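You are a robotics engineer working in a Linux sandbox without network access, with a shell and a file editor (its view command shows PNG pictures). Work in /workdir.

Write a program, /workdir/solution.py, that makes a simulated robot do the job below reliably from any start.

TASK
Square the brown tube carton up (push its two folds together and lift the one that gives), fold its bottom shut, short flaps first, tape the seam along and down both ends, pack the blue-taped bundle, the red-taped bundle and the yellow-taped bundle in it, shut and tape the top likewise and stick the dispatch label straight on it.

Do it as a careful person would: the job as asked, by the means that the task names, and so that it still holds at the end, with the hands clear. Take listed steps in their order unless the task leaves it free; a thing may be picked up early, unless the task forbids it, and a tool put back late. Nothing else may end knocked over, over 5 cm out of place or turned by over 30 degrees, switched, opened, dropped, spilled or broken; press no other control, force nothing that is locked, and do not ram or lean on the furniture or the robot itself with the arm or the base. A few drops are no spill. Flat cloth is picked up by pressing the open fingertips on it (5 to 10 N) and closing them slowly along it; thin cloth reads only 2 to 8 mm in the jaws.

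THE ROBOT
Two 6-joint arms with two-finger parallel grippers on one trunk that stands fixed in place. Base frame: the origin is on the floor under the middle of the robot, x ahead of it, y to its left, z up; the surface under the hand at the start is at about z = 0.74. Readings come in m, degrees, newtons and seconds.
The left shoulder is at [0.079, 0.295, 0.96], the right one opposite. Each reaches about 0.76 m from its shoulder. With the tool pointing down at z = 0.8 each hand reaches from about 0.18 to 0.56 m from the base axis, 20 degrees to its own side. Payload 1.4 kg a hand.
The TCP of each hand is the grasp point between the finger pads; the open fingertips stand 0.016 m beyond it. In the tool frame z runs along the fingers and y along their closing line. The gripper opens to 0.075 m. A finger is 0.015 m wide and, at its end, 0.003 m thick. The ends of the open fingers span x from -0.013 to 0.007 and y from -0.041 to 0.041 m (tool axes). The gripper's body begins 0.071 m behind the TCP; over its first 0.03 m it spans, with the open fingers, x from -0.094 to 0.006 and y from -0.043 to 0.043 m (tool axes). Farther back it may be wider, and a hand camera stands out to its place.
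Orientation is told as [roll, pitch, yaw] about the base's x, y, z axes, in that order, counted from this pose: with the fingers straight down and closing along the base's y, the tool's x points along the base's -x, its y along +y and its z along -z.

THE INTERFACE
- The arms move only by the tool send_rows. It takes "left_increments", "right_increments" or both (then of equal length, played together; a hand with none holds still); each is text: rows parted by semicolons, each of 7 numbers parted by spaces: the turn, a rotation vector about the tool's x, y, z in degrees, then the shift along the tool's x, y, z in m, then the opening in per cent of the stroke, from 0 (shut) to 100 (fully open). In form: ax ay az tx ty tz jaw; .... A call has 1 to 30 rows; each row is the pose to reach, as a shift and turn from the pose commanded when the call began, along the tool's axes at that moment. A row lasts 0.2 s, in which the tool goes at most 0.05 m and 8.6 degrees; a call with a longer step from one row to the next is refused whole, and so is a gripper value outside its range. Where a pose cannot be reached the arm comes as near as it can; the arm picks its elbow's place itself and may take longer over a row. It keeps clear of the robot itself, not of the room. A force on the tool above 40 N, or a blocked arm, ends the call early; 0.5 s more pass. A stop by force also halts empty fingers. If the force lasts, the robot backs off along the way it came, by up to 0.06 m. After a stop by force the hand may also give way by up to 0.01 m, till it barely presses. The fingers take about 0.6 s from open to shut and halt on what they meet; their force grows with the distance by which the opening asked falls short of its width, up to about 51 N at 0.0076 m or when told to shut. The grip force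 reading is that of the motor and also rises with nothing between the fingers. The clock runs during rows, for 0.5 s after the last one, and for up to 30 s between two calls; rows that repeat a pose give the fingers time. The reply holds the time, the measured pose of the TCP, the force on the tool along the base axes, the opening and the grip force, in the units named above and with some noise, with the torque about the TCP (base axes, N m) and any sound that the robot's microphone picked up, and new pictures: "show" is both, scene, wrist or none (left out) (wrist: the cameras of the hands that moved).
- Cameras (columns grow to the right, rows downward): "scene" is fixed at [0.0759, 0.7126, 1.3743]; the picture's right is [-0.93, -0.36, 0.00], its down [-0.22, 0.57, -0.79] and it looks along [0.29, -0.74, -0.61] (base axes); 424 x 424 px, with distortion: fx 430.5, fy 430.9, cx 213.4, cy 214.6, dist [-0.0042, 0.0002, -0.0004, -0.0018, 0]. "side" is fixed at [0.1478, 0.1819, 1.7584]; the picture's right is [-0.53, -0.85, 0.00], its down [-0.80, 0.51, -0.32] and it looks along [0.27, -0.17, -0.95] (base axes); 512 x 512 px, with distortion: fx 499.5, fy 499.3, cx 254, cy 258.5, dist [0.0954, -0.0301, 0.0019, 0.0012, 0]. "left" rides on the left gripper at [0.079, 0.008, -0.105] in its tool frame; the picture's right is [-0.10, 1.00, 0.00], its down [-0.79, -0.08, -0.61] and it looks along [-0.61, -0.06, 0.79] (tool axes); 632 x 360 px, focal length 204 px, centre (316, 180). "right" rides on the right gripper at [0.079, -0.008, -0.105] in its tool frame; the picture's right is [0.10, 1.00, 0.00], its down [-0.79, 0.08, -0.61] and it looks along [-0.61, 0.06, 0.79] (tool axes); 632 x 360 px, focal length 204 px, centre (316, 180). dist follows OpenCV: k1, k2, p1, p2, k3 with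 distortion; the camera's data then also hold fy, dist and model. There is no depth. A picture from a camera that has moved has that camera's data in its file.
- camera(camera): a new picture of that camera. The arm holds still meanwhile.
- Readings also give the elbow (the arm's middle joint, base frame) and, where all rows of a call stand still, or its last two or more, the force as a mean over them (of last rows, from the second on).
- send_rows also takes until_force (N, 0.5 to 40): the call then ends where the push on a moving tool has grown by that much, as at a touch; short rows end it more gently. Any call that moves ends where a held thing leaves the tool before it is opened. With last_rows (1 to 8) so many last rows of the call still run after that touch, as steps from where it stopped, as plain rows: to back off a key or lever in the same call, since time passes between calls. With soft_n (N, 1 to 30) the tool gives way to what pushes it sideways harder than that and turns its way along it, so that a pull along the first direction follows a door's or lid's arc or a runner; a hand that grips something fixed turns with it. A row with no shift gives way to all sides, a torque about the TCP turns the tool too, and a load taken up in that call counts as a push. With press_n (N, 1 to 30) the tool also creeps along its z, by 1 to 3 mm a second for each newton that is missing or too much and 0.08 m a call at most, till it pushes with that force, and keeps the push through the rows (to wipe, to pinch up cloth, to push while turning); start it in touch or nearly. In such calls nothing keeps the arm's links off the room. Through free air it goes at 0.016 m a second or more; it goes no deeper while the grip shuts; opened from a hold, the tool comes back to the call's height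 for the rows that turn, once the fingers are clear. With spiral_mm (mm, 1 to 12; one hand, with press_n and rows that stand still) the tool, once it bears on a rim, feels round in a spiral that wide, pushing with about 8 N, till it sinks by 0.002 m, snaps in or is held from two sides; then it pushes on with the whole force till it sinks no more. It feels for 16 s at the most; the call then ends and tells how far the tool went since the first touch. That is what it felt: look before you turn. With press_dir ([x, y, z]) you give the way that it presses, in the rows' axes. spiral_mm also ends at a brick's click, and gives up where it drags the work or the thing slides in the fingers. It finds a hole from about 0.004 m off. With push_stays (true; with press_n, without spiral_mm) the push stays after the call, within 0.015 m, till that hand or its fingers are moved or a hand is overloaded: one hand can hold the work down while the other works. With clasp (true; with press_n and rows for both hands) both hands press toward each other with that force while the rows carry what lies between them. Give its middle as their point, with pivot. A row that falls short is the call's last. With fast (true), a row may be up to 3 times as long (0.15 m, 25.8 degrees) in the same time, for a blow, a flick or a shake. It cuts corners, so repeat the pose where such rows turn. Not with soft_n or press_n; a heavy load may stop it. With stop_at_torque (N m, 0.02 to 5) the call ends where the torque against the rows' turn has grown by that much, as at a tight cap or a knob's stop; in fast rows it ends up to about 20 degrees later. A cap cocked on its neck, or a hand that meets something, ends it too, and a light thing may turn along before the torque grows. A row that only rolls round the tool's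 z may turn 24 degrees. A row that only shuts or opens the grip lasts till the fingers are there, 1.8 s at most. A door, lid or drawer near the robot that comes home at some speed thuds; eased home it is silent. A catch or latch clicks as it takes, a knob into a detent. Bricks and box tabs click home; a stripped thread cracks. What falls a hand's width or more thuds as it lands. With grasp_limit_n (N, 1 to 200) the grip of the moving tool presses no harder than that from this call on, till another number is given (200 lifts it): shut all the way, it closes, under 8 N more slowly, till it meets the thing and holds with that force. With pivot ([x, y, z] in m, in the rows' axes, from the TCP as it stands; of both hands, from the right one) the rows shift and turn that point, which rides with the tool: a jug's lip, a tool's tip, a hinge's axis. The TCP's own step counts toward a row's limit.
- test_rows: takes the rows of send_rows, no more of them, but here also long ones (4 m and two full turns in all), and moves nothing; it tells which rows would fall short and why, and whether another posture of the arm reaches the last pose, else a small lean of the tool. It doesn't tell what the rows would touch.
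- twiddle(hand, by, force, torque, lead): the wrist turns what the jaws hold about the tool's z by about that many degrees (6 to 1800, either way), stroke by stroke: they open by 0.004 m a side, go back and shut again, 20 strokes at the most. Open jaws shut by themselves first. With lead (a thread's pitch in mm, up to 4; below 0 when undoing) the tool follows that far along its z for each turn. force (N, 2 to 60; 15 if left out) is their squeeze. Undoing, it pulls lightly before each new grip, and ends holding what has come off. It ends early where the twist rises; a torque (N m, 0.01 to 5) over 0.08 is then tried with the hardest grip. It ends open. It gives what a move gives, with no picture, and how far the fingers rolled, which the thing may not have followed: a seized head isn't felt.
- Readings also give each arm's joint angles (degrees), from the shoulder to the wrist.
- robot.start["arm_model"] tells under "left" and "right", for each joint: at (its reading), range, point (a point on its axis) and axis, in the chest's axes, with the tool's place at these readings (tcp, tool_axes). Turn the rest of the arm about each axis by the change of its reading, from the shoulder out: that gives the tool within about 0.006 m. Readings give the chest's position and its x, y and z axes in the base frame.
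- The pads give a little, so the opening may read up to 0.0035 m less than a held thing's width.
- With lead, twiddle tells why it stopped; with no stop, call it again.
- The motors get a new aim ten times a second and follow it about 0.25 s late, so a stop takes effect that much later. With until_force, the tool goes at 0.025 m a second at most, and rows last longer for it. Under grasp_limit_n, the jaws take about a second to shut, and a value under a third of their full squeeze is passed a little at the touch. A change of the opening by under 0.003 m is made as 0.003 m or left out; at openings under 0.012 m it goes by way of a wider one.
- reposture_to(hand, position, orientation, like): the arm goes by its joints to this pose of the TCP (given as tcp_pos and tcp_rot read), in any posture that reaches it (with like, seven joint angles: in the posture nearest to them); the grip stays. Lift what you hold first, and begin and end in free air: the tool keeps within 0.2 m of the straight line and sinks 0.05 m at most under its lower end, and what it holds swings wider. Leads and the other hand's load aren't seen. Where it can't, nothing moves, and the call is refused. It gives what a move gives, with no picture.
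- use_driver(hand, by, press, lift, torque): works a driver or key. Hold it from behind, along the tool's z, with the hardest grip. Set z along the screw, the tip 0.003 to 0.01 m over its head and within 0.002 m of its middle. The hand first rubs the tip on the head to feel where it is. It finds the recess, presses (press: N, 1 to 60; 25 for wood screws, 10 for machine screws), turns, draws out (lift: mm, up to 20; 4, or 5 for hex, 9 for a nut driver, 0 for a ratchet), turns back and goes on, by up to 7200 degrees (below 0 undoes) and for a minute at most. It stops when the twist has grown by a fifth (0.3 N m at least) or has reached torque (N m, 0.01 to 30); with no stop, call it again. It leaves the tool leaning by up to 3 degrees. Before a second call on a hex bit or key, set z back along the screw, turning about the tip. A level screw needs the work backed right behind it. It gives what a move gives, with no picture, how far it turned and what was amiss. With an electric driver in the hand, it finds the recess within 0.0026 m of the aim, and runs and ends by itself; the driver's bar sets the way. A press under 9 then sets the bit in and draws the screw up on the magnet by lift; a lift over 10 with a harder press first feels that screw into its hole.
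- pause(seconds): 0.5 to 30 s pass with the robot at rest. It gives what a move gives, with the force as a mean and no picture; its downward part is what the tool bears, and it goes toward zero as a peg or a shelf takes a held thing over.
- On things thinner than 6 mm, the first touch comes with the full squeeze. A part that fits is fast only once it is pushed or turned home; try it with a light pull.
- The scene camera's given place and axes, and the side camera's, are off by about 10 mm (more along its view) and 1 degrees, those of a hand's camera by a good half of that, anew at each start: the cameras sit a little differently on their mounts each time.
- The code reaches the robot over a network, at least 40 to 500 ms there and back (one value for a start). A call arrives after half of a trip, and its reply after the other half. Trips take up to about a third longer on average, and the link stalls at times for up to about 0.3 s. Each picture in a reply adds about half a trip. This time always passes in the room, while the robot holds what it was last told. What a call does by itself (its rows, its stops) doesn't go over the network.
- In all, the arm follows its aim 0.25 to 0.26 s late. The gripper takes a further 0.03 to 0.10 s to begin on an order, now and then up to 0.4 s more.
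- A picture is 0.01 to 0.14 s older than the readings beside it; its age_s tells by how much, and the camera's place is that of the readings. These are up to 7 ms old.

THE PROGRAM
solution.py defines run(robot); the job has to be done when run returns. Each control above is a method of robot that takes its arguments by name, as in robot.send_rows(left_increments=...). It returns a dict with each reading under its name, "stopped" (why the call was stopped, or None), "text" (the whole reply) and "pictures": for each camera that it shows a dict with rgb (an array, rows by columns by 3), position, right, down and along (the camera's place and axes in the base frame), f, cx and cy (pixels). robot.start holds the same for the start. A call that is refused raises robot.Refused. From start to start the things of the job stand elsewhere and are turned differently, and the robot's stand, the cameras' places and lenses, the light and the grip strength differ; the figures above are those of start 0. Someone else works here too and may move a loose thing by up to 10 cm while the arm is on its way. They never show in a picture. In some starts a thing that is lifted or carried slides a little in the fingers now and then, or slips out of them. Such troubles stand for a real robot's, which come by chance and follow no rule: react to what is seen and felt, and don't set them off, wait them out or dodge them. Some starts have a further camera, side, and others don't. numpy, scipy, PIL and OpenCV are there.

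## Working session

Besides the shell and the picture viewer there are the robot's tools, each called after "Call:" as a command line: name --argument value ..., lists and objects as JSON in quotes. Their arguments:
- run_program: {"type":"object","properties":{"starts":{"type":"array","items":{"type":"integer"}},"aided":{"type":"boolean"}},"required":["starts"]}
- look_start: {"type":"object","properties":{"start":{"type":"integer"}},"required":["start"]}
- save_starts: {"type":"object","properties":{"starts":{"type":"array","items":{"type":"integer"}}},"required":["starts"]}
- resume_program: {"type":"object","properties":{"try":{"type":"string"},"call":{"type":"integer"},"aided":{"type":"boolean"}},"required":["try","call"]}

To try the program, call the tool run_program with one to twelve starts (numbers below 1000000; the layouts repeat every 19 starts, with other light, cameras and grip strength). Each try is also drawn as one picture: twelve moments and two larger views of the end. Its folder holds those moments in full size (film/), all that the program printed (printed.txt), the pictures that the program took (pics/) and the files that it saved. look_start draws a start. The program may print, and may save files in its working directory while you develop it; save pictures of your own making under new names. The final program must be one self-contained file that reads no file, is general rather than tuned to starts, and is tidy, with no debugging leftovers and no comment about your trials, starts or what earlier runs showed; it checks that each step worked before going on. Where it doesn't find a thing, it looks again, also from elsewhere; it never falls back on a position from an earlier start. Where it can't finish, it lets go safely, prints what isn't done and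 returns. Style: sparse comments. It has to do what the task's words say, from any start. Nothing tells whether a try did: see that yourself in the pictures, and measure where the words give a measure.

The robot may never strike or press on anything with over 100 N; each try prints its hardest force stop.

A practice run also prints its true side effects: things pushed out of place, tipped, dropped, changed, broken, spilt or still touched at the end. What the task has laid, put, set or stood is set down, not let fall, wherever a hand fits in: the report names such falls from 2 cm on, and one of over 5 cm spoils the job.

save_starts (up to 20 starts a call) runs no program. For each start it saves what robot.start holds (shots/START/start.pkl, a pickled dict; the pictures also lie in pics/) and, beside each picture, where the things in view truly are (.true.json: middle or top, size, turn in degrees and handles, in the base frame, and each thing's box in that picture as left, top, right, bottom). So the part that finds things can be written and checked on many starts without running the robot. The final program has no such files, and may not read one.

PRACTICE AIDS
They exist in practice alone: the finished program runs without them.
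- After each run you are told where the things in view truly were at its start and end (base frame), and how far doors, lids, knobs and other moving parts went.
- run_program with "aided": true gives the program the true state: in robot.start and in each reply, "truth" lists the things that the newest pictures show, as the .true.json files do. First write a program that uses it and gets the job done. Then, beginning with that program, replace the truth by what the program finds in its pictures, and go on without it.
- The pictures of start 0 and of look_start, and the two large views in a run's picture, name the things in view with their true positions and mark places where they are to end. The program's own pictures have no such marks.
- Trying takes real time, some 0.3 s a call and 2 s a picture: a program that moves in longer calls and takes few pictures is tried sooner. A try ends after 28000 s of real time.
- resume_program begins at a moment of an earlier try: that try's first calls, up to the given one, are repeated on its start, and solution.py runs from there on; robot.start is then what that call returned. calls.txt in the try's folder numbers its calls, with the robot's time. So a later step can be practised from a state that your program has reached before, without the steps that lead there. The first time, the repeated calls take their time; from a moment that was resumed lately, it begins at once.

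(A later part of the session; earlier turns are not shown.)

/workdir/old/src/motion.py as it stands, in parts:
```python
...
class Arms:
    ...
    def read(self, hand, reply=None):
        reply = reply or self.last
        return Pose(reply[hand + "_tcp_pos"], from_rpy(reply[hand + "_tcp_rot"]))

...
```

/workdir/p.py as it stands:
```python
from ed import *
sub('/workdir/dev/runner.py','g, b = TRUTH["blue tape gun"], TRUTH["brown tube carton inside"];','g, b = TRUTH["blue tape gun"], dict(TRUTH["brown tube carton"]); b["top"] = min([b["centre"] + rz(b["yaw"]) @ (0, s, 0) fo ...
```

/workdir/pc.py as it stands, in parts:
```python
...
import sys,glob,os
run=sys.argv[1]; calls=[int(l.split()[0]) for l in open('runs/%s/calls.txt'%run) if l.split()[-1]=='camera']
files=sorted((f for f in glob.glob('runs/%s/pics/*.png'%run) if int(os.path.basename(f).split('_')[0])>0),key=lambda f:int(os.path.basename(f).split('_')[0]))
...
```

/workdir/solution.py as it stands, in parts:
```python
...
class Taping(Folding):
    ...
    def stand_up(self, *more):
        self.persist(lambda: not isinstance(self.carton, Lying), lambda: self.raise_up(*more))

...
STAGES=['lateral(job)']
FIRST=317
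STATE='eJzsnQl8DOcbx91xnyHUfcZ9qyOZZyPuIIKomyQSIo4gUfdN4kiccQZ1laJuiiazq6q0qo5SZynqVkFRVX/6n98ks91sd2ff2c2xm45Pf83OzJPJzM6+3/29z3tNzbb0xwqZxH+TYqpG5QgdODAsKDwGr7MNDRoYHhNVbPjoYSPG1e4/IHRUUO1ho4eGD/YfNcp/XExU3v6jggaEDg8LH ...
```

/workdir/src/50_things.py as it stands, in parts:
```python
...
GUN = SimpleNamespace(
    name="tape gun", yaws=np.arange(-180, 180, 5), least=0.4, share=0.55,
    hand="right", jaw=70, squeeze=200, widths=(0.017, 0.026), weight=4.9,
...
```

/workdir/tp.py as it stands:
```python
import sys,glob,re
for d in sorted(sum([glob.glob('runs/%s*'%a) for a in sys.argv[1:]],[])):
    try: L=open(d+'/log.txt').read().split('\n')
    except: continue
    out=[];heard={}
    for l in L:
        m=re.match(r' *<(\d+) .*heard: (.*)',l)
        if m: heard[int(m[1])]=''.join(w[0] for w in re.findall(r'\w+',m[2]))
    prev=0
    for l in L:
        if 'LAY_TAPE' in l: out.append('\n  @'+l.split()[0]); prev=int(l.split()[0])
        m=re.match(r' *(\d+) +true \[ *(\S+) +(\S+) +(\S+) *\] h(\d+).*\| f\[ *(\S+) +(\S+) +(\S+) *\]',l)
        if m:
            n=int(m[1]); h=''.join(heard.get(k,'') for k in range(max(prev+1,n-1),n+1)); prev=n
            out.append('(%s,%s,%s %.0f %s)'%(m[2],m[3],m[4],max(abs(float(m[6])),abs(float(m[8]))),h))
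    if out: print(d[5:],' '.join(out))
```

```bash
cd /workdir; sed -i 's/yaws=np.arange(-180, 180, 5), least=0.4, share=0.55,/yaws=np.arange(-180, 180, 5), least=0.34, share=0.42,/' src/50_things.py; cat go.py; cat dev/runner.py | head -120; cat t3.py
```

```text
"""go.py 'stage;stage' [TRY CALL]: builds a dev solution.py"""
import os,sys,glob,base64,zlib,re,py_compile
sys.argv[1]=sys.argv[1].replace('ALL','survey;clear_table;square_up;stand_up;close;turn_over;job.stand_up(job.packing);pack;close;stick;finish')
for k in range(12,0,-1): sys.argv[1]=sys.argv[1].replace('FROM%d'%k,';'.join('survey;clear_table;square_up;stand_up;close;turn_over;job.stand_up(job.packing);pack;close;stick;finish'.split(';')[k:]))
src=''.join(open(f).read() for f in sorted(glob.glob('src/*.py'))); job=re.findall(r'^class (\w+)',src,re.M)[-1]
state,first='',0
if len(sys.argv)>2: first=int(sys.argv[3]); state=base64.b64encode(zlib.compress(open(glob.glob('runs/%s/**/ck_%d.pkl'%(sys.argv[2],first),recursive=True)[0],'rb').read())).decode()
open('solution.py','w').write(src+open('dev/dev.py').read()+open('dev/runner.py').read()+(open(os.environ['EXP']).read() if 'EXP' in os.environ else '')+'VERBOSE=%s\nCHUNK=%s\nSHOW=%r\n'%(os.environ.get('V',1),os.environ.get('CHUNK',0),os.environ.get('SHOW',''))+'JOB=%s\nSTAGES=%r\nFIRST=%d\nSTATE=%r\n'%(job,sys.argv[1].split(';'),first,state))
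py_compile.compile('solution.py',doraise=True)
import traceback, os, re
def sp(P): return "(%.3f %.3f %.1f)" % (*P.p[:2], P.yaw)
def sc(c): return "%s%s c%.0f f%s" % (type(c).__name__[0], sp(c.at), c.corner, np.round(c.flaps).astype(int))
def tru(name):
    t = TRUTH.get(name); return "" if not t else "true(%.3f %.3f %.3f %.1f)" % (*t["centre"], t["yaw"])
BEFORE = {}
def changes():
    out = []
    for n, t in sorted(TRUTH.items()):
        if "now" in t and "back wall" not in n and "right wall" not in n: k, v = "".join(w[0] for w in n.split()[3:5]), np.array([t["now"]]); lim = 1.5
        elif "yaw" in t and "inside" not in n and "leaflet" not in n: k, v = n.split()[-1][:3] if "bundle" not in n else n[0], np.array([*np.multiply(t["centre"], 1000), 2 * t["yaw"]]); lim = 2
        else: continue
        if k not in BEFORE or np.abs(BEFORE[k] - v).max() > lim:
            BEFORE[k] = v; out.append(k + ("%.0f" % v[0] if len(v) == 1 else "(%.0f %.0f %.0f %.0f)" % (*v[:3], v[3] / 2)))
    return " ".join(out)
def overlay(name, views, shapes):
    ims = []
    for v in views:
        im = np.uint8(np.clip(v.rgb[..., ::-1], 0, 255)).copy()
        for col, sol in shapes:
            s = outline(v, sol)
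            if len(s):
                for p in v.project(between(np.vstack(sol), s)): cv2.circle(im, tuple(np.round(p).astype(int)), 1, (0, 255, 0), -1)
        ims.append(cv2.resize(im, None, fx=360 / im.shape[0], fy=360 / im.shape[0]))
    cv2.imwrite(name + ".jpg", np.hstack(ims))
def instrument(job, robot):
    cls = type(job); last = {}
    def wrap_(name, before=None, after=None):
        f = getattr(cls, name)
        def g(self, *a, **k):
            if before: before(name, a, k)
            t = time.process_time()
            try: r = f(self, *a, **k)
            except Trouble as e:
                if not getattr(e, "seen", 0): log("%4d  TROUBLE in %s: %s" % (robot.n, name, str(e)[:60])); e.seen = 1
                raise
            if after: after(name, a, r, time.process_time() - t)
            return r
        setattr(cls, name, g)
    def checkpoint(name, a, k):
        log("%4d %s %s  t=%.0f" % (robot.n, name.upper(), " ".join(sp(x) if isinstance(x, Pose) else getattr(x, "name", str(x)[:20]) for x in a), robot.t))
        save("ck_%d.pkl" % robot.n, state_of(job))
    def shot(name, a, r, t): last.setdefault("v", []).extend(r)
    def fresh(name, a, k): last["v"] = []
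    def fitted(name, a, r, t): last["fit"] = r; last.setdefault("shares", []).append(float(round(r.share, 2)))
    def seen(name, a, r, t):
        log("%4d   %s %s %s share %s n %d %s" % (robot.n, name, r, sc(job.carton), last.pop("shares")[-8:], last["fit"].matched, tru("brown tube carton")))
        overlay("o_%04d" % robot.n, last["v"][-4:], job.carton.shapes()); save("v_%d.pkl" % robot.n, plain(last["v"]))
    def checked(name, a, r, t):
        n = {"label": "dispatch label", "tape gun": "blue tape gun"}.get(a[0].name, a[0].name.replace(" ", "-taped "))
        log("%4d   %s %s %s %s %s" % (robot.n, name, a[0].name, r, sp(job.at[a[0].name]), tru(n)))
        overlay("o_%04d" % robot.n, last["v"][-4:], a[0].shapes(job.at[a[0].name]))
    def gripped(name, a, r, t):
        th = a[0]; at = job.tool(th.hand) @ job.grips[th.name].inv(); n = {"tape gun": "blue tape gun"}.get(th.name, th.name.replace(" ", "-taped "))
        log("%4d   grip %s %s share %.2f n %d est %s %s tilt %s" % (robot.n, th.name, np.round(r.values * (1000, 1000, 1000, 1, 1, 1), 1), r.share, r.matched, np.round(at @ vec(0, 0, 0.029 if th is GUN else 0.0175), 3), tru(n), TRUTH.get(n, {}).get("tilt")))
        overlay("o_%04d" % robot.n, last["v"][-4:], th.shapes(at))
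    def result(name, a, r, t): log("%4d   %s %s" % (robot.n, name, sp(r) if isinstance(r, Pose) else (np.round(r.values, 3), round(r.share, 2)) if hasattr(r, "values") else r), tru("dispatch label") if "label" in name else "")
    adjust_ = adjust
    def adjusted(*a, **k): r = adjust_(*a, **k); last["fits"] = last.get("fits", [])[-4:] + [r]; return r
    globals()["adjust"] = adjusted; check_grip = cls.check_grip
    def regripped(self, th, *h):
        try: return check_grip(self, th, *h)
        except Trouble:
            log("%4d   fits %s" % (robot.n, [(np.round(r.values * (1000, 1000, 1000, 1, 1, 1))[::2].tolist(), round(float(r.share), 2), int(r.matched)) for r in last["fits"] if len(r.values) == 6])); save("v_%d.pkl" % robot.n, plain(last["v"])); save("ck_%d.pkl" % robot.n, state_of(job)); raise
    cls.check_grip = regripped
    wrap_("check_grip", fresh, gripped)
    for name in ("taped", "sight_gun", "shows_inside", "label_shows", "label_in_hand"): wrap_(name, None, result)
    def planned(name, a, r, t): log("%4d   plan %s %.0f [%s] %.1fs" % (robot.n, a[0].__name__, r.ease, " ".join("%s=%.3g" % kv for kv in vars(r.c).items() if kv[0] != "ease"), t))
    def spotted(name, a, r, t): log("%4d   spot %s %.0f %.1fs" % (robot.n, sp(r[0]), r[1], t))
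    send = cls.send
    def told(self, rows, **o):
        count = len(next(iter(rows.values()))); step = (CHUNK if last.get("drawing") or not TAPE_ONLY else 0) or count
        for i in range(0, count, step):
            try: send(self, {h: r[i:i + step] for h, r in rows.items()}, **o, **(dict(show=SHOW) if CHUNK and SHOW and not last.get("going") else {}))
            finally:
                for th in (GUN, *BUNDLES):
                    t = TRUTH.get({"tape gun": "blue tape gun"}.get(th.name, th.name.replace(" ", "-taped ")))
                    if th.name not in self.grips or not t or t["n"] != robot.n: last.pop(th.name, 0) if th.name not in self.grips else 0; continue
                    p = 1000 * (self.tool(th.hand).inv() @ np.array(t["centre"])); w = 1000 * self.width(th.hand)
                    p0, w0 = last.setdefault(th.name, (p, w))
                    if 1.5 < abs(w - w0) < 12 or w < 10: log("%4d   SLID %s %s w%.1f -> %s w%.1f" % (robot.n, th.name, p0.round(), w0, p.round(), w)); last[th.name] = (p, w)
                if VERBOSE and last.get("drawing"):
                    g, b = TRUTH["blue tape gun"], dict(TRUTH["brown tube carton"]); b["top"] = min([b["centre"] + rz(b["yaw"]) @ (0, s, 0) for s in (0.0818, -0.0818)], key=lambda p: norm(p - self.carton.at.p)); est = self.tool("right") @ self.grips[GUN.name].inv()
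                    n = est.R[:, 2]; v = np.subtract(g["centre"], g["handles"][0]); v = unit(v - n * (v @ n)); R = np.column_stack([v, np.cross(n, v), n]) @ rz(-10.38)
                    F = spot(*b["top"][:2], self.carton.at.yaw + wrap(b["yaw"] - self.carton.at.yaw, 180), self.carton.frame.p[2]); G = F.inv() @ Pose(g["centre"], R); E = self.carton.frame.inv() @ est
                    hh = lambda G: np.degrees(np.arctan2(-G.R[2, 0], -G.R[0, 0]))
                    log("%4d     true %s h%.0f n%s | est %s h%.0f | f%s" % (robot.n, np.round(1000 * (G @ ROLLER)).astype(int), hh(G), np.round(np.degrees(G.R[::2, 2])).astype(int), np.round(1000 * (E @ NOSE)).astype(int), hh(E),
                        np.round(F.R.T @ self.felt("right", self.grips[GUN.name].inv() @ NOSE), 1)), re.sub(r"gun\(.*?\)", "", changes()))
                elif VERBOSE and not last.get("going"):
                    log("%4d     " % robot.n + " ".join("%s%s f%s w%.1f" % (h[0].upper(), "[%.0f %.0f %.1f]" % tuple(1000 * (self.tool(h) @ TIP)), np.round(self.felt(h), 1), 1000 * self.width(h)) for h in rows),
                        changes())
    cls.send = told; go = cls.go
    def going(self, *a, **k):
        last["going"] = 1
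        try: go(self, *a, **k)
        finally: last["going"] = 0
    cls.go = going
    wrap_("draw", lambda *a: last.update(drawing=1), lambda *a: last.update(drawing=0))
    for name in CHECKPOINTS:
        if hasattr(cls, name): wrap_(name, checkpoint)
    def surveyed(name, a, r, t): log("  ".join("%s %s" % (n, sp(p)) for n, p in job.at.items()))
    def keep(name, a, r, t): save("v_survey.pkl", plain(a[0]))
    def spied(name, a, r, t): save("v_survey.pkl", plain(a[1])) if "footing" not in vars(job) and a[0] is LEAFLET or a[0].name not in job.at and r is None else 0
    wrap_("survey", None, surveyed); wrap_("map_table", None, keep); wrap_("spy", None, spied); wrap_("shoot", None, shot); wrap_("fit", None, fitted); wrap_("inspect", fresh, seen); wrap_("locate", fresh, seen)
    wrap_("check", fresh, checked); wrap_("best", None, planned); wrap_("best_spot", None, spotted); wrap_("go"); wrap_("stand_by"); wrap_("move")
TAPE_ONLY = 1
CHECKPOINTS = "lay_tape survey park open_up slide crack square stand crease trap roll_in haul flatten spread turn_gun tape shift topple put_in stick take_label lay_label wipe free_hands drag finish".split()
def run(robot):
    robot = Spy(robot, FIRST); job = JOB(robot)
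    if STATE: job.__dict__.update(unpack(pickle.loads(zlib.decompress(base64.b64decode(STATE)))))
    instrument(job, robot); t = time.process_time()
    try:
        for stage in STAGES:
            log("%4d == %s" % (robot.n, stage)); save("ck_%d.pkl" % robot.n, state_of(job)); exec(stage if "(" in stage else "job.%s()" % stage)
    except Trouble as e: print("TROUBLE", stage, e)
    except Exception: print(traceback.format_exc()[-900:])
    log("%4d END t=%.0f cpu=%.0f" % (robot.n, robot.t, time.process_time() - t)); save("ck_%d.pkl" % robot.n, state_of(job)); save("truth.pkl", TRUTH)
from dry import *
from multiprocessing import Pool
class Dry(Labelling):
    def say(s,name,method,*given,**r):
        m=s.best(method,*given,**r); s.out.append('%s %.0f'%(name,m.ease))
        if m.ease<LOWEST: s.out.append('{'+why(s,method,*given,c=m.c)+'}')
        if m.ease<-7: raise Trouble('no room')
        return m
    def free_hands(s): raise KeyError('stuck')
    def slide(s,goal): s.say('slide'+sp(goal),s.sliding,s.carton,goal); s.place(s.carton.but(at=goal))
    def crack(s): s.say('crack',s.cracking,s.carton); s.cracked=True
    def square(s): s.say('sq',s.squaring,s.carton); s.place(s.carton.but(corner=88))
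    def stand(s,hand,goal):
        s.say('stand'+hand[0]+sp(goal),s.standing,s.carton,hand,goal); s.place(Carton(goal,90,(0,0,0,5) if s.carton.sealed else (0,5,0,0),s.carton.sealed))
    def crease(s,k): s.say('cr',s.creasing,s.carton,k); s.bend(**{SIDES[k]:52})
    def trap(s): s.say('trap',s.trapping,s.carton); s.bend(left=86,right=86,far=32)
    def roll_in(s,k,h): s.say('roll'+h[0],s.rolling,s.carton,k,h); s.bend(**{SIDES[k]:30})
    def haul(s,k,h,goal): s.say('haul%d%s'%(k,h[0])+sp(goal),s.hauling,s.carton,k,h,goal); s.place(s.carton.but(at=goal))
    def spread(s,k,h): s.say('spread%d'%k+h[0],s.spreading,s.carton,k,h); s.bend(**{SIDES[k]:-5})
    def flatten(s): s.say('flat',s.flattening,s.carton); s.bend(near=50,far=50)
    def turn_gun(s,goal): s.homes.setdefault(GUN.name,s.at[GUN.name]); s.say('gun'+sp(goal),s.turning,s.at[GUN.name],goal); s.note(GUN,(*goal.p[:2],goal.yaw))
    def lift(s,th,method,*g,**r): s.say('lift',method,s.at[th.name],*g,**r)
    def lay_tape(s,lean): s.say('tape',s.taping,s.carton,lean=lean); s.place(s.carton.but(flaps=SHUT)); s.strip_whole=True
    def topple(s): s.place(s.say('topple',s.toppling,s.carton).lying)
    def put_in(s,b,slot): s.say('take',s.taking,s.at[b.name],b,lean=(0,0,0)); slot or s.say('pack',s.packing,s.carton); s.packed.append(b.name); del s.boxes[b.name]
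    def take_label(s,hand,m): s.say('label'+hand[0],s.labelling,s.carton,hand); return True
    def lay_label(s,hand,m): s.label='laid'
    def wipe(s,place): s.say('wipe',s.wiping,s.carton,max(HANDS,key=lambda h:s.best(s.wiping,s.carton,h,place).ease),place); s.label='rubbed down'
    def rest(s,*a): pass
    def stick(s): s.label,s.label_grip="on feeder",{}; s.persist(lambda: s.label=="rubbed down",s.advance_label,8)
def one(k):
    t=time.time(); job=world(k,Dry); job.out=[]; parked(job,[])
    try:
        job.square_up(); job.stand_up(); job.close(); job.turn_over(); job.stand_up(job.packing); job.pack(); job.close(); job.stick(); job.finish()
    except KeyError: job.out.append('STUCK')
    o=job.out
    if SHORT: o=[x for x in o if x[0]=='{' or x=='STUCK' or '(' in x and SHORT<2 or float(x.split()[-1])<6]
    return '%d: '%k+' '.join(o)+' %.0fs'%(time.time()-t)
import os
LOWEST=int(os.environ.get('LOW',0)); SHORT=int(os.environ.get('SHORT',2))
if __name__=='__main__':
    for s in Pool(2).imap(one,[int(a) for a in sys.argv[1:]] or range(19)): print(s,flush=True)
```

```bash
cd /workdir; cat dev/dev.py; (SHORT=2 nohup ./py t3.py 0 3 10 11 13 8 9 12 14 > /tmp/t3.out 2>&1 &); ls runs | tail -30 | tr '\n' ' '; head -5 runs/123_start10/calls.txt | cut -c1-200
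```

```text
# ======================= development aids
import pickle, time, sys, zlib, base64
np.set_printoptions(precision=3, suppress=True, linewidth=200)
TRUTH = {}
STD = ("time_s", "left_", "right_", "chest ", "left joints allow", "right joints allow", "stops so far", "taken")
class Spy:
    def __init__(self, robot, n=0):
        self.r = robot; self.start = robot.start; self.Refused = robot.Refused; self.n = n; self.t = 0; self.eat(robot.start)
    def eat(self, r):
        t = r.get("truth") or []
        if isinstance(t, dict): t = t.get("things", t)
        for x in t: TRUTH[x["name"]] = dict(x, n=self.n)
        self.t = r.get("time_s", self.t)
    def __getattr__(self, name):
        f = getattr(self.r, name)
        def g(**kw):
            self.n += 1
            try: r = f(**kw)
            except self.Refused as e: log("   <%d %s> REFUSED %s" % (self.n, name, e)); raise
            self.eat(r)
            extra = [l for l in r["text"].split("\n") if l and not l.startswith(STD)]
            if extra: log("   <%d %s> %s" % (self.n, name, " | ".join(extra)[:130]))
            return r
        return g
def log(*a):
    with open("log.txt", "a") as f: print(*a, file=f)
def show(P):
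    return "(%.4f %.4f %.4f|%.1f)" % (*P.p, P.yaw)
def state_of(job):
    return {k: v for k, v in job.__dict__.items() if k not in ("robot", "reply", "first_views", "views")}
def plain(views):
    return [{k: v for k, v in view.__dict__.items() if k not in ("rgb", "tints", "front")} for view in views]
def pack(o):
    if isinstance(o, (Pose, Box)) or type(o).__name__ in ("Carton", "Lying"): return ("@", type(o).__name__, pack(o.__dict__))
    if isinstance(o, dict): return {k: pack(v) for k, v in o.items()}
    if isinstance(o, list): return [pack(v) for v in o]
    return o
def unpack(o):
    if isinstance(o, tuple) and len(o) == 3 and isinstance(o[0], str) and o[0] == "@":
        x = object.__new__(globals()[o[1]]); x.__dict__.update(unpack(o[2])); return x
    if isinstance(o, dict): return {k: unpack(v) for k, v in o.items()}
    if isinstance(o, list): return [unpack(v) for v in o]
    return o
def save(name, o): pickle.dump(pack(o), open(name, "wb"))
def load(name): return unpack(pickle.load(open(name, "rb")))
105_start9 106_start4 107_start4 108_start4 109_start4 110_start4 111_start4 112_start4 113_start4 114_start4 115_start4 116_start4 117_start4 118_start4 119_start4 120_start4 121_start4 122_start4 123_start0 123_start10 123_start11 123_start13 123_start17 123_start2 123_start3 123_start9 124_start13 125_start13 126_start13 127_start2 1 1.1 s reposture_to
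2 3.6 s send_rows
3 3.8 s camera
4 4.2 s camera
5 5.5 s reposture_to
```

```bash
cd /workdir; cat > go.py <<'EOF'
"""go.py 'stage;stage' [TRY CALL] ['stage;stage' TRY CALL ...]: builds a dev solution.py"""
import os,sys,glob,base64,zlib,re,py_compile
ALL='survey;clear_table;square_up;stand_up;close;turn_over;job.stand_up(job.packing);pack;close;stick;finish'
def stages(s):
    s=s.replace('ALL',ALL)
    for k in range(12,0,-1): s=s.replace('FROM%d'%k,';'.join(ALL.split(';')[k:]))
    return s.split(';')
src=''.join(open(f).read() for f in sorted(glob.glob('src/*.py'))); job=re.findall(r'^class (\w+)',src,re.M)[-1]
a=sys.argv[1:]; cases=[]
if len(a)==1: cases=[(0.0,stages(a[0]),0,'')]
for s,run,call in zip(a[::3],a[1::3],a[2::3]):
    t=[float(l.split()[1]) for l in open('runs/%s/calls.txt'%run) if l.split()[0]==call][0]
    cases.append((t,stages(s),int(call),base64.b64encode(zlib.compress(open(glob.glob('runs/%s/**/ck_%s.pkl'%(run,call),recursive=True)[0],'rb').read())).decode()))
open('solution.py','w').write(src+open('dev/dev.py').read()+open('dev/runner.py').read()+(open(os.environ['EXP']).read() if 'EXP' in os.environ else '')+'VERBOSE=%s\nCHUNK=%s\nSHOW=%r\n'%(os.environ.get('V',1),os.environ.get('CHUNK',0),os.environ.get('SHOW',''))+'JOB=%s\nCASES=%r\n'%(job,cases))
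py_compile.compile('solution.py',doraise=True)
EOF
python3 - <<'EOF'
s=open('/workdir/dev/runner.py').read()
s=s.replace("def run(robot):\n    robot = Spy","def run(robot):\n    _, STAGES, FIRST, STATE = min(CASES, key=lambda c: abs(c[0] - robot.start['time_s']))\n    robot = Spy")
open('/workdir/dev/runner.py','w').write(s)
EOF
cat rg; ./rg 123_start10 100 160 200 | grep -E "^ *[0-9]+ [A-Z=]" | head; ./rg 123_start2 290 330 200 | grep -E "^ *[0-9]+ [A-Z=]" | head;  ./rg 123_start13 600 630 200 | grep -E "^ *[0-9]+ [A-Z=]" | head; cat exp/look.py
```

```text
#!/bin/bash
# rg RUN FROM TO [width] : the log between two calls
awk -v a=$2 -v b=$3 '{n=$1; sub(/^</,"",n); n+=0; if(n>=a&&n<=b) print}' runs/$1/log.txt | sed 's/; the commanded pose is now the measured one//; s/send_rows> //; s/  */ /g; s/\[ /[/g; s/ \]/]/g' | grep -v "${5:-^NOTHING}" | cut -c1-${4:-150}
 103 L[279 572 757.7] f[0.1 -0.2 -2.3] w38.4 b(289 570 763 19) van(-78 530 755 0) hol(-78 542 756 180) rot(-78 614 785 0)
 104 L[277 573 751.9] f[0.2 -0.5 -1.2] w38.4 b(289 571 758 19)
 105 L[277 573 750.8] f[0.1 -0.4 -0.7] w60.2 
 106 L[279 570 809.3] f[-0.3 0.2 2.] w60.2 van(-78 564 755 0)
 109 == square_up
 109 OPEN_UP t=172
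 109 SLIDE (0.341 0.197 -93.2) t=172
 110 L[278 571 810.5] f[-0.2 0.1 1.2] w0.0 
 112 R[275 -401 985.5] f[0. 0.1 0.2] w0.0 
 118 L[321 -30 748.8] f[0.5 -0.6 -6.2] w0.0 R[287 -220 754.8] f[1.6 1. -13.4] w0.0 
 290 R[401 -143 988.7] f[-0.6 -0.4 1.1] w52.2 
 295 R[355 -617 757.2] f[-0. -0.1 -0.9] w52.2 
 296 R[356 -615 747.5] f[-0. -0.1 -1.] w52.2 
 297 R[354 -616 746.8] f[0.1 -0.1 -0.7] w21.8 
 298 R[306 -615 747.4] f[-0.1 0.3 0.1] w21.8 gun(324 -572 769 37)
 299 R[305 -615 747.3] f[-0.1 0.4 0.8] w21.8 
 300 R[303 -615 748.1] f[0. 0.9 3.7] w21.8 
 301 R[305 -613 747.2] f[0.3 0.1 -0.2] w21.8 
 302 R[304 -613 747.5] f[0.4 -0.1 -0.7] w52.8 
 303 R[304 -613 806.7] f[0.2 0.1 1.] w52.8 
 606 L[419 -123 914.9] f[0.1 0. -0.1] w0.0 R[307 -203 909.6] f[1.6 1.7 -0.8] w0.0 bt46 ft48
 610 TAPE t=1124
 612 R[307 -202 911.7] f[2.8 2.6 -2.7] w52.8 
 617 R[314 -637 755.8] f[0.1 0.1 -1.] w52.8 
 618 R[313 -637 745.9] f[0.1 0.1 -1.2] w52.8 
 619 R[313 -638 745.9] f[0.2 0.2 -0.8] w21.8 
 620 R[316 -640 775.5] f[0. 0.2 -0.5] w21.8 gun(310 -575 796 69)
 623 LAY_TAPE -5.9814665908906655 t=1148
 626 L[273 403 985.9] f[-0. -0.1 -0.2] w74.9 gun(482 -341 1002 -52)
def ends(self):
    carton = self.carton
    for k, hand in ((0, "left"), (2, "right")):
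        wall = carton.wall(k); facing = wall.yaw + 180
        if self.peer(hand, wall @ vec(0, 0, -0.02), (facing - 65, facing, facing + 65, 12), (10, 40, 62, 8), (0.15, 0.22, 0.45), self.wary(0.03)): self.shoot(hand)
    self.shoot(*self.fixed)
Labelling.taped = lambda self: True
```

```bash
cd /workdir; python3 go.py 'square_up;stand_up' 123_start10 148 'job.lay_tape(-5.98)' 123_start13 623 "job.lay_tape($(grep LAY_TAPE runs/123_start2/log.txt | head -1 | awk '{print $3}'))" 123_start2 317; grep -E "LAY_TAPE" runs/123_start2/log.txt | head -2; ./rg 123_start10 148 148 | head -3
```

```text
 317 LAY_TAPE -2.0281258213757987  t=559
 148 inspect True L(0.340 0.202 -89.3) c4 f[-1 -2 -2 0] share [0.95] n 512 true(0.352 0.202 0.742 -89.0)
 148 OPEN_UP t=259
 148 plan squaring -0 [left_tilt=6.01 left_camera=-0.417 right_tilt=16.4 right_camera=0.841 lean=19.4] 0.5s
```

Call:
resume_program --try "123_start13" --call 623 --aided true

```text
start 13: the program ran to its end; ended at 1280 s after 69 calls; force stops 0; side effects: none; picture: runs/128_start13/film.png
truly, at the start (base frame, m): brown tube carton middle [0.278, -0.198, 0.742], turned -98.0 degrees; blue-taped bundle middle [0.354, 0.005, 0.758], turned -93.0 degrees; brown tube carton inside top [0.234, -0.192, 0.823], turned -98.0 degrees; red-taped bundle middle [0.38, 0.065, 0.758], turned -90.0 degrees; yellow-taped bundle middle [0.433, 0.158, 0.758], turned -77.0 degrees; dispatch label middle [0.52, -0.439, 0.815], turned -74.0 degrees; brown tube carton back top flap middle [0.345, -0.37, 0.751], turned to 0.0 degrees (shut 90.0, open 0.0); brown tube carton back wall middle [0.255, -0.356, 0.751], turned to 178.0 degrees (shut 90.0, open 0.0); brown tube carton front top flap middle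 [0.368, -0.211, 0.742], turned to 0.0 degrees (shut 90.0, open 0.0); brown tube carton left top flap middle [0.37, -0.171, 0.748], turned to 0.0 degrees (shut 90.0, open 0.0); brown tube carton left wall middle [0.283, -0.158, 0.748], turned to 2.0 degrees (shut 90.0, open 0.0); brown tube carton back bottom flap middle [0.164, -0.343, 0.751], turned to 0.0 degrees (shut 90.0, open 0.0); brown tube carton front bottom flap middle [0.187, -0.185, 0.742], turned to 0.0 degrees (shut 90.0, open 0.0); brown tube carton left bottom flap middle [0.197, -0.146, 0.748], turned to 0.0 degrees (shut 90.0, open 0.0); label feeder middle [0.545, -0.432, 0.777], turned -74.0 degrees; blue tape gun middle [0.343, -0.598, 0.769], turned 5.0 degrees
truly, at the end (base frame, m): brown tube carton middle [0.31, -0.233, 0.792], turned 124.0 degrees; dispatch label middle [0.52, -0.439, 0.815], turned -74.0 degrees; blue tape gun middle [0.31, -0.573, 0.769], turned 68.0 degrees; label feeder middle [0.545, -0.432, 0.777], turned -74.0 degrees; brown tube carton left top flap middle [0.423, -0.254, 0.839], turned to 90.0 degrees (shut 90.0, open 0.0); brown tube carton front top flap middle [0.343, -0.21, 0.843], turned to 90.2 degrees (shut 90.0, open 0.0)
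truly, parts that move: brown tube carton back top flap turns from 90 (shut) to 0 (open) degrees: 0 at the start, 0 to 90.3 on the way, 90.3 at the end; brown tube carton back wall turns from 90 (shut) to 0 (open) degrees: 178 at the start, 90 to 178 on the way, 90 at the end; brown tube carton front top flap turns from 90 (shut) to 0 (open) degrees: 0 at the start, 0 to 90.3 on the way, 90.2 at the end; brown tube carton left top flap turns from 90 (shut) to 0 (open) degrees: 0 at the start, 0 to 90 on the way, 90 at the end; brown tube carton left wall turns from 90 (shut) to 0 (open) degrees: 2 at the start, 2 to 90 on the way, 90 at the end; brown tube carton back bottom flap turns from 90 (shut) to 0 (open) degrees: 0 at the start, 0 to 0 on the way, 0 at the end; brown tube carton front bottom flap turns from 90 (shut) to 0 (open) degrees: 0 at the start, 0 to 0 on the way, 0 at the end; brown tube carton left bottom flap turns from 90 (shut) to 0 (open) degrees: 0 at the start, 0 to 89.7 on the way, 89.7 at the end
```

Call:
resume_program --try "123_start2" --call 317 --aided true

```text
start 2: the program ran to its end; ended at 688 s after 68 calls; force stops 0; side effects: none; picture: runs/129_start2/film.png
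truly, at the start (base frame, m): brown tube carton middle [0.389, -0.238, 0.742], turned -90.0 degrees; blue-taped bundle middle [0.552, -0.115, 0.758], turned 7.0 degrees; brown tube carton inside top [0.344, -0.237, 0.823], turned -90.0 degrees; red-taped bundle middle [0.377, 0.029, 0.758], turned -84.0 degrees; yellow-taped bundle middle [0.332, 0.158, 0.758], turned -116.0 degrees; dispatch label middle [0.56, -0.427, 0.815], turned -106.0 degrees; brown tube carton back bottom flap middle [0.297, -0.397, 0.751], turned to 0.0 degrees (shut 90.0, open 0.0); brown tube carton back wall middle [0.388, -0.397, 0.751], turned to 178.0 degrees (shut 90.0, open 0.0); brown tube carton front bottom flap middle [0.298, -0.237, 0.742], turned to 0.0 degrees (shut 90.0, open 0.0); brown tube carton left bottom flap middle [0.302, -0.197, 0.748], turned to 0.0 degrees (shut 90.0, open 0.0); brown tube carton left wall middle [0.389, -0.197, 0.748], turned to 2.0 degrees (shut 90.0, open 0.0); brown tube carton back top flap middle [0.479, -0.398, 0.751], turned to 0.0 degrees (shut 90.0, open 0.0); brown tube carton front top flap middle [0.48, -0.238, 0.742], turned to 0.0 degrees (shut 90.0, open 0.0); brown tube carton left top flap middle [0.477, -0.198, 0.748], turned to 0.0 degrees (shut 90.0, open 0.0); blue tape gun middle [0.393, -0.598, 0.769], turned 5.0 degrees; label feeder middle [0.585, -0.434, 0.777], turned -106.0 degrees
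truly, at the end (base frame, m): brown tube carton middle [0.399, -0.163, 0.871], turned -28.0 degrees; blue-taped bundle middle [0.396, 0.495, 0.758], turned 69.0 degrees; brown tube carton inside top [0.438, -0.091, 0.916], turned -28.0 degrees; red-taped bundle middle [0.415, 0.576, 0.758], turned -111.0 degrees; yellow-taped bundle middle [0.429, 0.664, 0.758], turned 69.0 degrees; dispatch label middle [0.56, -0.427, 0.815], turned -106.0 degrees; blue tape gun middle [0.322, -0.575, 0.769], turned 37.0 degrees; label feeder middle [0.585, -0.434, 0.777], turned -106.0 degrees
truly, parts that move: brown tube carton back bottom flap turns from 90 (shut) to 0 (open) degrees: 0 at the start, 0 to 90.3 on the way, 90.3 at the end; brown tube carton back wall turns from 90 (shut) to 0 (open) degrees: 178 at the start, 90.2 to 178 on the way, 90.4 at the end; brown tube carton front bottom flap turns from 90 (shut) to 0 (open) degrees: 0 at the start, 0 to 90.3 on the way, 90.2 at the end; brown tube carton left bottom flap turns from 90 (shut) to 0 (open) degrees: 0 at the start, 0 to 90 on the way, 90 at the end; brown tube carton left wall turns from 90 (shut) to 0 (open) degrees: 2 at the start, 2 to 89.8 on the way, 89.6 at the end; brown tube carton back top flap turns from 90 (shut) to 0 (open) degrees: 0 at the start, 0 to 1.1 on the way, 0.9 at the end; brown tube carton front top flap turns from 90 (shut) to 0 (open) degrees: 0 at the start, 0 to 0.4 on the way, 0.4 at the end; brown tube carton left top flap turns from 90 (shut) to 0 (open) degrees: 0 at the start, -1 to 0 on the way, -0.9 at the end
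```

Call:
resume_program --try "123_start10" --call 148 --aided true

```text
start 10: the program ran to its end; ended at 338 s after 34 calls; force stops 0; side effects: none; picture: runs/130_start10/film.png
truly, at the start (base frame, m): brown tube carton middle [0.321, -0.119, 0.742], turned -99.0 degrees; blue-taped bundle middle [0.36, 0.103, 0.758], turned -88.0 degrees; brown tube carton inside top [0.277, -0.112, 0.823], turned -99.0 degrees; red-taped bundle middle [0.38, 0.165, 0.758], turned -90.0 degrees; yellow-taped bundle middle [0.323, 0.317, 0.758], turned -22.0 degrees; dispatch label middle [0.517, -0.321, 0.815], turned -99.0 degrees; brown tube carton front top flap middle [0.412, -0.134, 0.742], turned to 0.0 degrees (shut 90.0, open 0.0); brown tube carton left top flap middle [0.414, -0.094, 0.748], turned to 0.0 degrees (shut 90.0, open 0.0); brown tube carton left wall middle [0.328, -0.08, 0.748], turned to 2.0 degrees (shut 90.0, open 0.0); brown tube carton back wall middle [0.296, -0.277, 0.751], turned to 178.0 degrees (shut 90.0, open 0.0); brown tube carton back top flap middle [0.386, -0.292, 0.751], turned to 0.0 degrees (shut 90.0, open 0.0); brown tube carton front bottom flap middle [0.231, -0.105, 0.742], turned to 0.0 degrees (shut 90.0, open 0.0); brown tube carton left bottom flap middle [0.241, -0.066, 0.748], turned to 0.0 degrees (shut 90.0, open 0.0); brown tube carton back bottom flap middle [0.206, -0.263, 0.751], turned to 0.0 degrees (shut 90.0, open 0.0); label feeder middle [0.542, -0.325, 0.777], turned -99.0 degrees; leaflet middle [0.61, -0.017, 0.873], turned -92.0 degrees
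truly, at the end (base frame, m): brown tube carton middle [0.306, -0.051, 0.871], turned -75.0 degrees; blue-taped bundle middle [0.289, 0.571, 0.758], turned 19.0 degrees; brown tube carton inside top [0.385, -0.03, 0.916], turned -75.0 degrees; red-taped bundle middle [0.357, 0.621, 0.758], turned -161.0 degrees; yellow-taped bundle middle [0.426, 0.674, 0.758], turned -161.0 degrees; dispatch label middle [0.517, -0.321, 0.815], turned -99.0 degrees; brown tube carton back bottom flap middle [0.468, -0.039, 0.963], turned to 0.8 degrees (shut 90.0, open 0.0); brown tube carton right bottom flap middle [0.417, -0.163, 0.959], turned to -0.0 degrees (shut 90.0, open 0.0); brown tube carton back wall middle [0.469, -0.039, 0.871], turned to 100.8 degrees (shut 90.0, open 0.0); brown tube carton right wall middle [0.418, -0.163, 0.871], turned to 79.2 degrees (shut 90.0, open 0.0); brown tube carton front bottom flap middle [0.306, -0.051, 0.963], turned to 0.4 degrees (shut 90.0, open 0.0); brown tube carton left bottom flap middle [0.357, 0.073, 0.959], turned to 0.0 degrees (shut 90.0, open 0.0); brown tube carton back top flap middle [0.468, -0.039, 0.78], turned to 0.6 degrees (shut 90.0, open 0.0); brown tube carton right top flap middle [0.417, -0.162, 0.784], turned to 0.6 degrees (shut 90.0, open 0.0); leaflet middle [0.61, -0.017, 0.873], turned -92.0 degrees; brown tube carton left wall middle [0.357, 0.073, 0.871], turned to 79.2 degrees (shut 90.0, open 0.0)
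truly, parts that move: brown tube carton front top flap turns from 90 (shut) to 0 (open) degrees: 0 at the start, -0.4 to 1.3 on the way, 1.3 at the end; brown tube carton left top flap turns from 90 (shut) to 0 (open) degrees: 0 at the start, 0 to 0.3 on the way, 0.3 at the end; brown tube carton left wall turns from 90 (shut) to 0 (open) degrees: 2 at the start, 2 to 120.2 on the way, 79.2 at the end; brown tube carton back wall turns from 90 (shut) to 0 (open) degrees: 178 at the start, 59.8 to 178 on the way, 100.8 at the end; brown tube carton back top flap turns from 90 (shut) to 0 (open) degrees: 0 at the start, -0.2 to 0.7 on the way, 0.6 at the end; brown tube carton front bottom flap turns from 90 (shut) to 0 (open) degrees: 0 at the start, 0 to 0.4 on the way, 0.4 at the end; brown tube carton left bottom flap turns from 90 (shut) to 0 (open) degrees: 0 at the start, 0 to 0 on the way, 0 at the end; brown tube carton back bottom flap turns from 90 (shut) to 0 (open) degrees: 0 at the start, -7.2 to 9.1 on the way, 0.8 at the end
```

```bash
cd /workdir; ./rg 128_start13 623 700 170 | head -90; python3 tp.py 128_start13 129_start2 | cut -c1-250 | head -20
```

```text
 623 == job.lay_tape(-5.98)
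 623 LAY_TAPE -5.98 t=1149
 623 plan taping 17 [lean=-5.98 astride_at=0.0613 astride_swing=-1.01 astride_lean=45.9 aside_at=-0.00104 aside_swing=38.2 aside_lean=52.6] 0.4s
 626 L[274 402 985.7] f[-0.1 -0.1 -0.] w74.9 gun(487 -338 999 -35) car(310 -233 792 124) bt46 ft48 lb90 lt87 rt87 lab(520 -439 815 -74) fee(545 -432 777 -74) r(426 -159 7
 631 inspect True C(0.382 -0.180 124.7) c90 f[86 48 87 50] share [0.72] n 369 true(0.310 -0.233 0.792 124.0)
 632 grip tape gun [3.2 0.5 1.2 -0.3 -2.7 0.4] share 0.83 n 144 est [0.491 -0.333 0.997] true(0.487 -0.338 0.999 -35.0) tilt 95
 633 sight_gun -0.0010993849243278175 
 634 L[347 -130 907.9] f[0.7 -1.2 -1.5] w74.9 b(348 -218 765 33) lw90
 635 L[339 -122 873.7] f[0.5 -0.2 -4.8] w74.9 bt59 ft61
 636 L[338 -119 863.5] f[0.5 -0.4 -8.] w55.9 bt72 ft74 lt89 rt89
 637 L[339 -118 851.5] f[0.1 0.1 -9.3] w43.4 bt85 ft86
 638 L[337 -120 846.2] f[1.9 -2.4 -12.6] w34.1 bt90 ft90
 639 L[338 -120 845.2] f[3. -3.7 -14.7] w26.5 
 640 L[336 -119 843.7] f[0.7 -0.8 -15.4] w26.5 
 641 true [-151 -5 -40] h75 n[-1 -1] | est [-153 -2 -42] h75 | f[-0.4 -1.1 -2.2] 
 642 true [-135 -4 -42] h75 n[-1 0] | est [-135 0 -43] h75 | f[1. -0.6 -1.4] 
 <643 heard: rip
 643 true [-137 -3 -45] h75 n[-1 0] | est [-130 1 -48] h76 | f[5.2 -1.2 -2.2] 
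 <644 heard: rip
 644 true [-137 -2 -27] h74 n[-1 0] | est [-129 2 -30] h76 | f[5.7 0.3 0.1] 
 <645 heard: rip
 645 true [-137 -2 -7] h74 n[-1 0] | est [-129 2 -10] h76 | f[5.8 0.8 0.6] 
 646 true [-127 -7 6] h74 n[-2 -1] | est [-132 -3 4] h75 | f[0.4 -0.9 -2.7] 
 647 L[336 -119 844.3] f[0.5 -0.5 -13.4] w26.5 
 648 true [-132 0 13] h74 n[-1 -1] | est [-138 5 12] h75 | f[0.2 1.1 0.2] 
 649 true [-125 -2 22] h74 n[-1 0] | est [-129 2 21] h74 | f[0.5 0.7 0.5] 
 650 true [-110 -4 26] h73 n[-1 -1] | est [-116 0 24] h73 | f[-0. -0.9 -1.5] 
 651 true [-100 1 12] h73 n[-1 1] | est [-105 6 10] h74 | f[-0.1 -0. -1.1] 
 <652 heard: rip
 652 true [-96 2 10] h73 n[0 2] | est [-101 8 6] h74 | f[-0. -2. -9.3] 
 <653 heard: rip
 653 true [-61 -1 11] h71 n[0 2] | est [-65 5 7] h72 | f[0.5 -0.4 -7.3] 
 <654 heard: rip
 654 true [-23 -5 11] h69 n[0 1] | est [-28 2 7] h70 | f[0.9 1.5 -5.5] 
 655 L[342 -126 894.7] f[-0.9 1.6 1.9] w26.0 
 656 L[449 -127 884.3] f[-0.2 0.5 0.2] w0.0 
 659 inspect True C(0.378 -0.179 126.1) c90 f[90 90 90 90] share [0.59, 0.7] n 342 true(0.310 -0.233 0.792 124.0)
 <660 heard: rip, rip
 660 true [16 -3 10] h58 n[-1 2] | est [14 2 7] h59 | f[0.2 0.1 -7.2] 
 <661 heard: rip, rip
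 661 true [58 -4 10] h47 n[-1 1] | est [54 1 7] h47 | f[-0.2 -0.4 -7.1] 
 <662 heard: rip, rip
 662 true [102 -9 11] h34 n[-1 0] | est [99 -4 7] h36 | f[1.2 0.8 -4.8] 
 663 L[396 -171 846.8] f[-0.5 -0.1 -6.7] w0.0 
 664 L[397 -170 843.0] f[-0.2 0.3 -14.2] w0.0 
 665 true [115 -8 18] h30 n[-2 0] | est [112 -3 14] h32 | f[0.4 0.6 -7.] 
 666 true [122 -6 17] h31 n[-2 -1] | est [118 0 15] h33 | f[-0.5 0.1 -1.7] 
 667 true [142 -3 15] h30 n[-2 0] | est [136 1 15] h31 | f[-0.6 -0.3 -0.1] 
 668 true [150 -5 5] h29 n[-2 0] | est [144 0 4] h30 | f[0.6 1.1 0.4] 
 669 true [150 -4 -10] h29 n[-2 -1] | est [146 0 -11] h31 | f[-0.4 0.2 -0.5] 
 670 true [136 2 -7] h28 n[-1 0] | est [129 7 -8] h29 | f[-0.5 -0.1 0.2] 
 <671 heard: rip
 671 true [135 2 -10] h29 n[0 0] | est [125 6 -8] h29 | f[-6.1 -1.1 -0.3] 
 <672 heard: rip
 672 true [135 -2 -23] h29 n[0 0] | est [125 3 -22] h29 | f[-8.3 -2.4 -2.1] 
 <673 heard: rip
 673 true [135 -3 -41] h28 n[0 0] | est [125 2 -40] h28 | f[-7.1 -1.7 -1.2] 
 674 true [136 -4 -43] h43 n[0 0] | est [125 -1 -42] h43 | f[-6.6 -2.7 -2.4] 
 <675 heard: snap
 675 true [136 -6 -41] h51 n[0 0] | est [124 -3 -41] h50 | f[-6.5 -2.3 -3.9] 
 676 true [147 -7 -45] h53 n[-2 -1] | est [140 -4 -44] h53 | f[-0.5 -0. -0.8] 
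 677 true [180 -3 -44] h57 n[-2 -1] | est [173 -1 -43] h58 | f[0.3 1.3 0.1] 
 678 L[395 -166 889.7] f[-0.1 1. 0.6] w0.0 
 683 R[315 -639 758.9] f[0.2 -0.4 -5.9] w21.8 gun(311 -573 776 69)
 684 R[314 -639 749.1] f[0. -0.2 -4.2] w21.8 gun(310 -573 771 68)
 685 R[314 -639 750.1] f[0.1 -0.3 -4.9] w52.8 
 686 R[312 -642 800.4] f[-0. -0.3 0.1] w52.8 
 689 check tape gun True (0.321 -0.573 69.0) true(0.310 -0.573 0.769 68.0)
 692 inspect True C(0.380 -0.180 125.4) c90 f[90 91 90 90] share [0.87] n 347 true(0.310 -0.233 0.792 124.0)
 692 taped True 
 692 END t=1278 cpu=2
128_start13 
  @623 (-151,-5,-40 2 ) (-135,-4,-42 1 ) (-137,-3,-45 5 r) (-137,-2,-27 6 r) (-137,-2,-7 6 r) (-127,-7,6 3 ) (-132,0,13 0 ) (-125,-2,22 0 ) (-110,-4,26 2 ) (-100,1,12 1 ) (-96,2,10 9 r) (-61,-1,11 7 r) (-23,-5,11 6 r) (16,-3,10 7 rr) (58,-4,10 7 rr) 
129_start2 
  @317 (-154,-9,-47 1 ) (-137,-6,-50 1 ) (-137,-6,-50 5 ) (-136,-3,-30 5 rr) (-138,-3,-10 5 r) (-130,-7,7 2 ) (-132,-6,16 0 ) (-125,-6,24 0 ) (-112,-7,28 1 ) (-101,-4,15 1 ) (-98,-4,13 8 r) (-59,-7,13 7 r) (-21,-6,13 7 r) (25,1,14 8 rr) (62,1,14 9 rr
```

```bash
cd /workdir; ./rg 129_start2 317 400 150 | grep -E "rip|snap|TROUB|sight|taped|inspect" | cut -c1-110 | head -40; ./rg 130_start10 148 200 200 | head -50; cat /tmp/t3.out | cut -c1-400
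```

```text
 325 inspect True C(0.460 -0.082 152.9) c90 f[87 50 85 49] share [0.61] n 318 true(0.407 -0.166 0.871 -28.0)
 326 grip tape gun [1.4 0.2 0.6 -0.7 -1.9 0.1] share 0.54 n 104 est [0.622 -0.174 1.073] true(0.612 -0.177 1.0
 327 sight_gun -0.005844176525183272 
 <338 heard: rip, rip
 <339 heard: rip
 <346 heard: rip
 <347 heard: rip
 <348 heard: rip
 353 inspect True C(0.448 -0.084 152.8) c90 f[90 91 90 92] share [0.47, 0.66] n 269 true(0.399 -0.163 0.871 -2
 <354 heard: rip, rip
 <355 heard: rip, rip
 <356 heard: rip, rip
 <365 heard: rip
 <366 heard: rip
 <367 heard: rip
 <369 heard: snap
 385 inspect True C(0.449 -0.084 152.2) c90 f[90 91 90 92] share [0.68] n 296 true(0.399 -0.163 0.871 -28.0)
 385 taped True 
 148 == square_up
 148 OPEN_UP t=260
 148 plan squaring 7 [left_tilt=-0.0897 left_camera=-0.545 right_tilt=0.0374 right_camera=0.253 lean=30] 0.4s
 148 SQUARE t=260
 148 plan squaring 7 [left_tilt=-0.0897 left_camera=-0.545 right_tilt=0.0374 right_camera=0.253 lean=30] 0.4s
 150 R[447 -106 799.5] f[-0.1 -0.8 0.8] w45.1 b(289 571 758 19) car(352 202 742 -89) bb0 bt-0 fb0 ft-0 lb0 lt0 lw4 lab(517 -321 815 -99) fee(542 -325 777 -99) r(357 621 758 -161) y(426 674 758 -161)
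 155 inspect True L(0.339 0.206 -89.3) c2 f[0 0 -3 -1] share [0.93] n 578 true(0.352 0.202 0.742 -89.0)
 156 L[336 335 748.1] f[0.1 -0.8 -0.6] w0.0 R[342 -66 756.9] f[-0.3 0.8 -1.4] w45.1 rb-0 rt1
 157 L[338 338 739.4] f[-0.1 -0.5 -5.3] w0.0 
 158 L[337 336 740.8] f[0.3 -3.8 -2.5] w0.0 R[342 12 862.0] f[-0.2 3.4 -0.5] w45.4 car(352 212 749 -88) lw42
 159 L[337 338 740.8] f[0.2 -1.6 -2.5] w0.0 R[337 177 877.1] f[0.1 0.1 -3.2] w45.4 car(351 214 743 -89) lw120
 160 R[338 175 875.8] f[0.2 -1.1 -3.6] w45.4 
 161 L[336 403 784.1] f[-0.4 0.3 0.4] w0.0 
 163 R[341 91 944.5] f[-0.1 -1.3 1.8] w45.4 car(350 207 742 -89) lw81
 167 inspect True L(0.337 0.211 -89.5) c81 f[-1 0 -2 -1] share [0.79] n 440 true(0.350 0.207 0.742 -89.0)
 167 == stand_up
 167 plan grasping 31 [facing=0.508 lean=49.9 along=-0.0197 bend=15.5] 0.1s
 167 spot (0.380 -0.044 105.0) 35 11.9s
 167 STAND right (0.380 -0.044 105.0) t=295
 167 plan standing 31 [facing=0.81 lean=50 along=-0.0196 bend=15.3 last=82.1] 1.1s
 168 R[341 91 946.8] f[-0. -0.8 1.1] w52.4 
 173 inspect True L(0.332 0.211 -89.5) c80 f[0 0 -2 0] share [0.75] n 336 true(0.350 0.207 0.742 -89.0)
 174 R[239 161 901.7] f[1.1 1. -0.6] w52.4 bea(-5 550 744 180)
 175 R[240 163 923.1] f[-0.4 0.3 -1.1] w2.8 car(336 213 747 -89) bb-7 lw79
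 176 R[415 -72 1025.2] f[-0.5 -0.3 1.8] w2.5 car(287 -54 887 -75) bb-1 ft1
 177 R[463 -59 970.7] f[-0.6 0.2 -0.5] w2.8 car(314 -50 872 -75) bb9
 178 R[461 -59 966.1] f[-0.1 0.2 -0.] w37.8 car(306 -51 871 -75) bb1
 179 R[466 -97 997.0] f[-0.2 -0.2 0.6] w37.8 
 182 inspect True C(0.372 -0.045 105.7) c78 f[0 2 0 -2] share [0.85] n 466 true(0.306 -0.051 0.871 -75.0)
 182 END t=337 cpu=15
0: sq 2 112s
3: trap 1 gun(0.59 -0.15 68) -15 {turning -15 1:Rreach@0=-16 4:support@0=1 1:R.20-table@1=10} STUCK 79s
10:  117s
11:  112s
13:  101s
8:  107s
```

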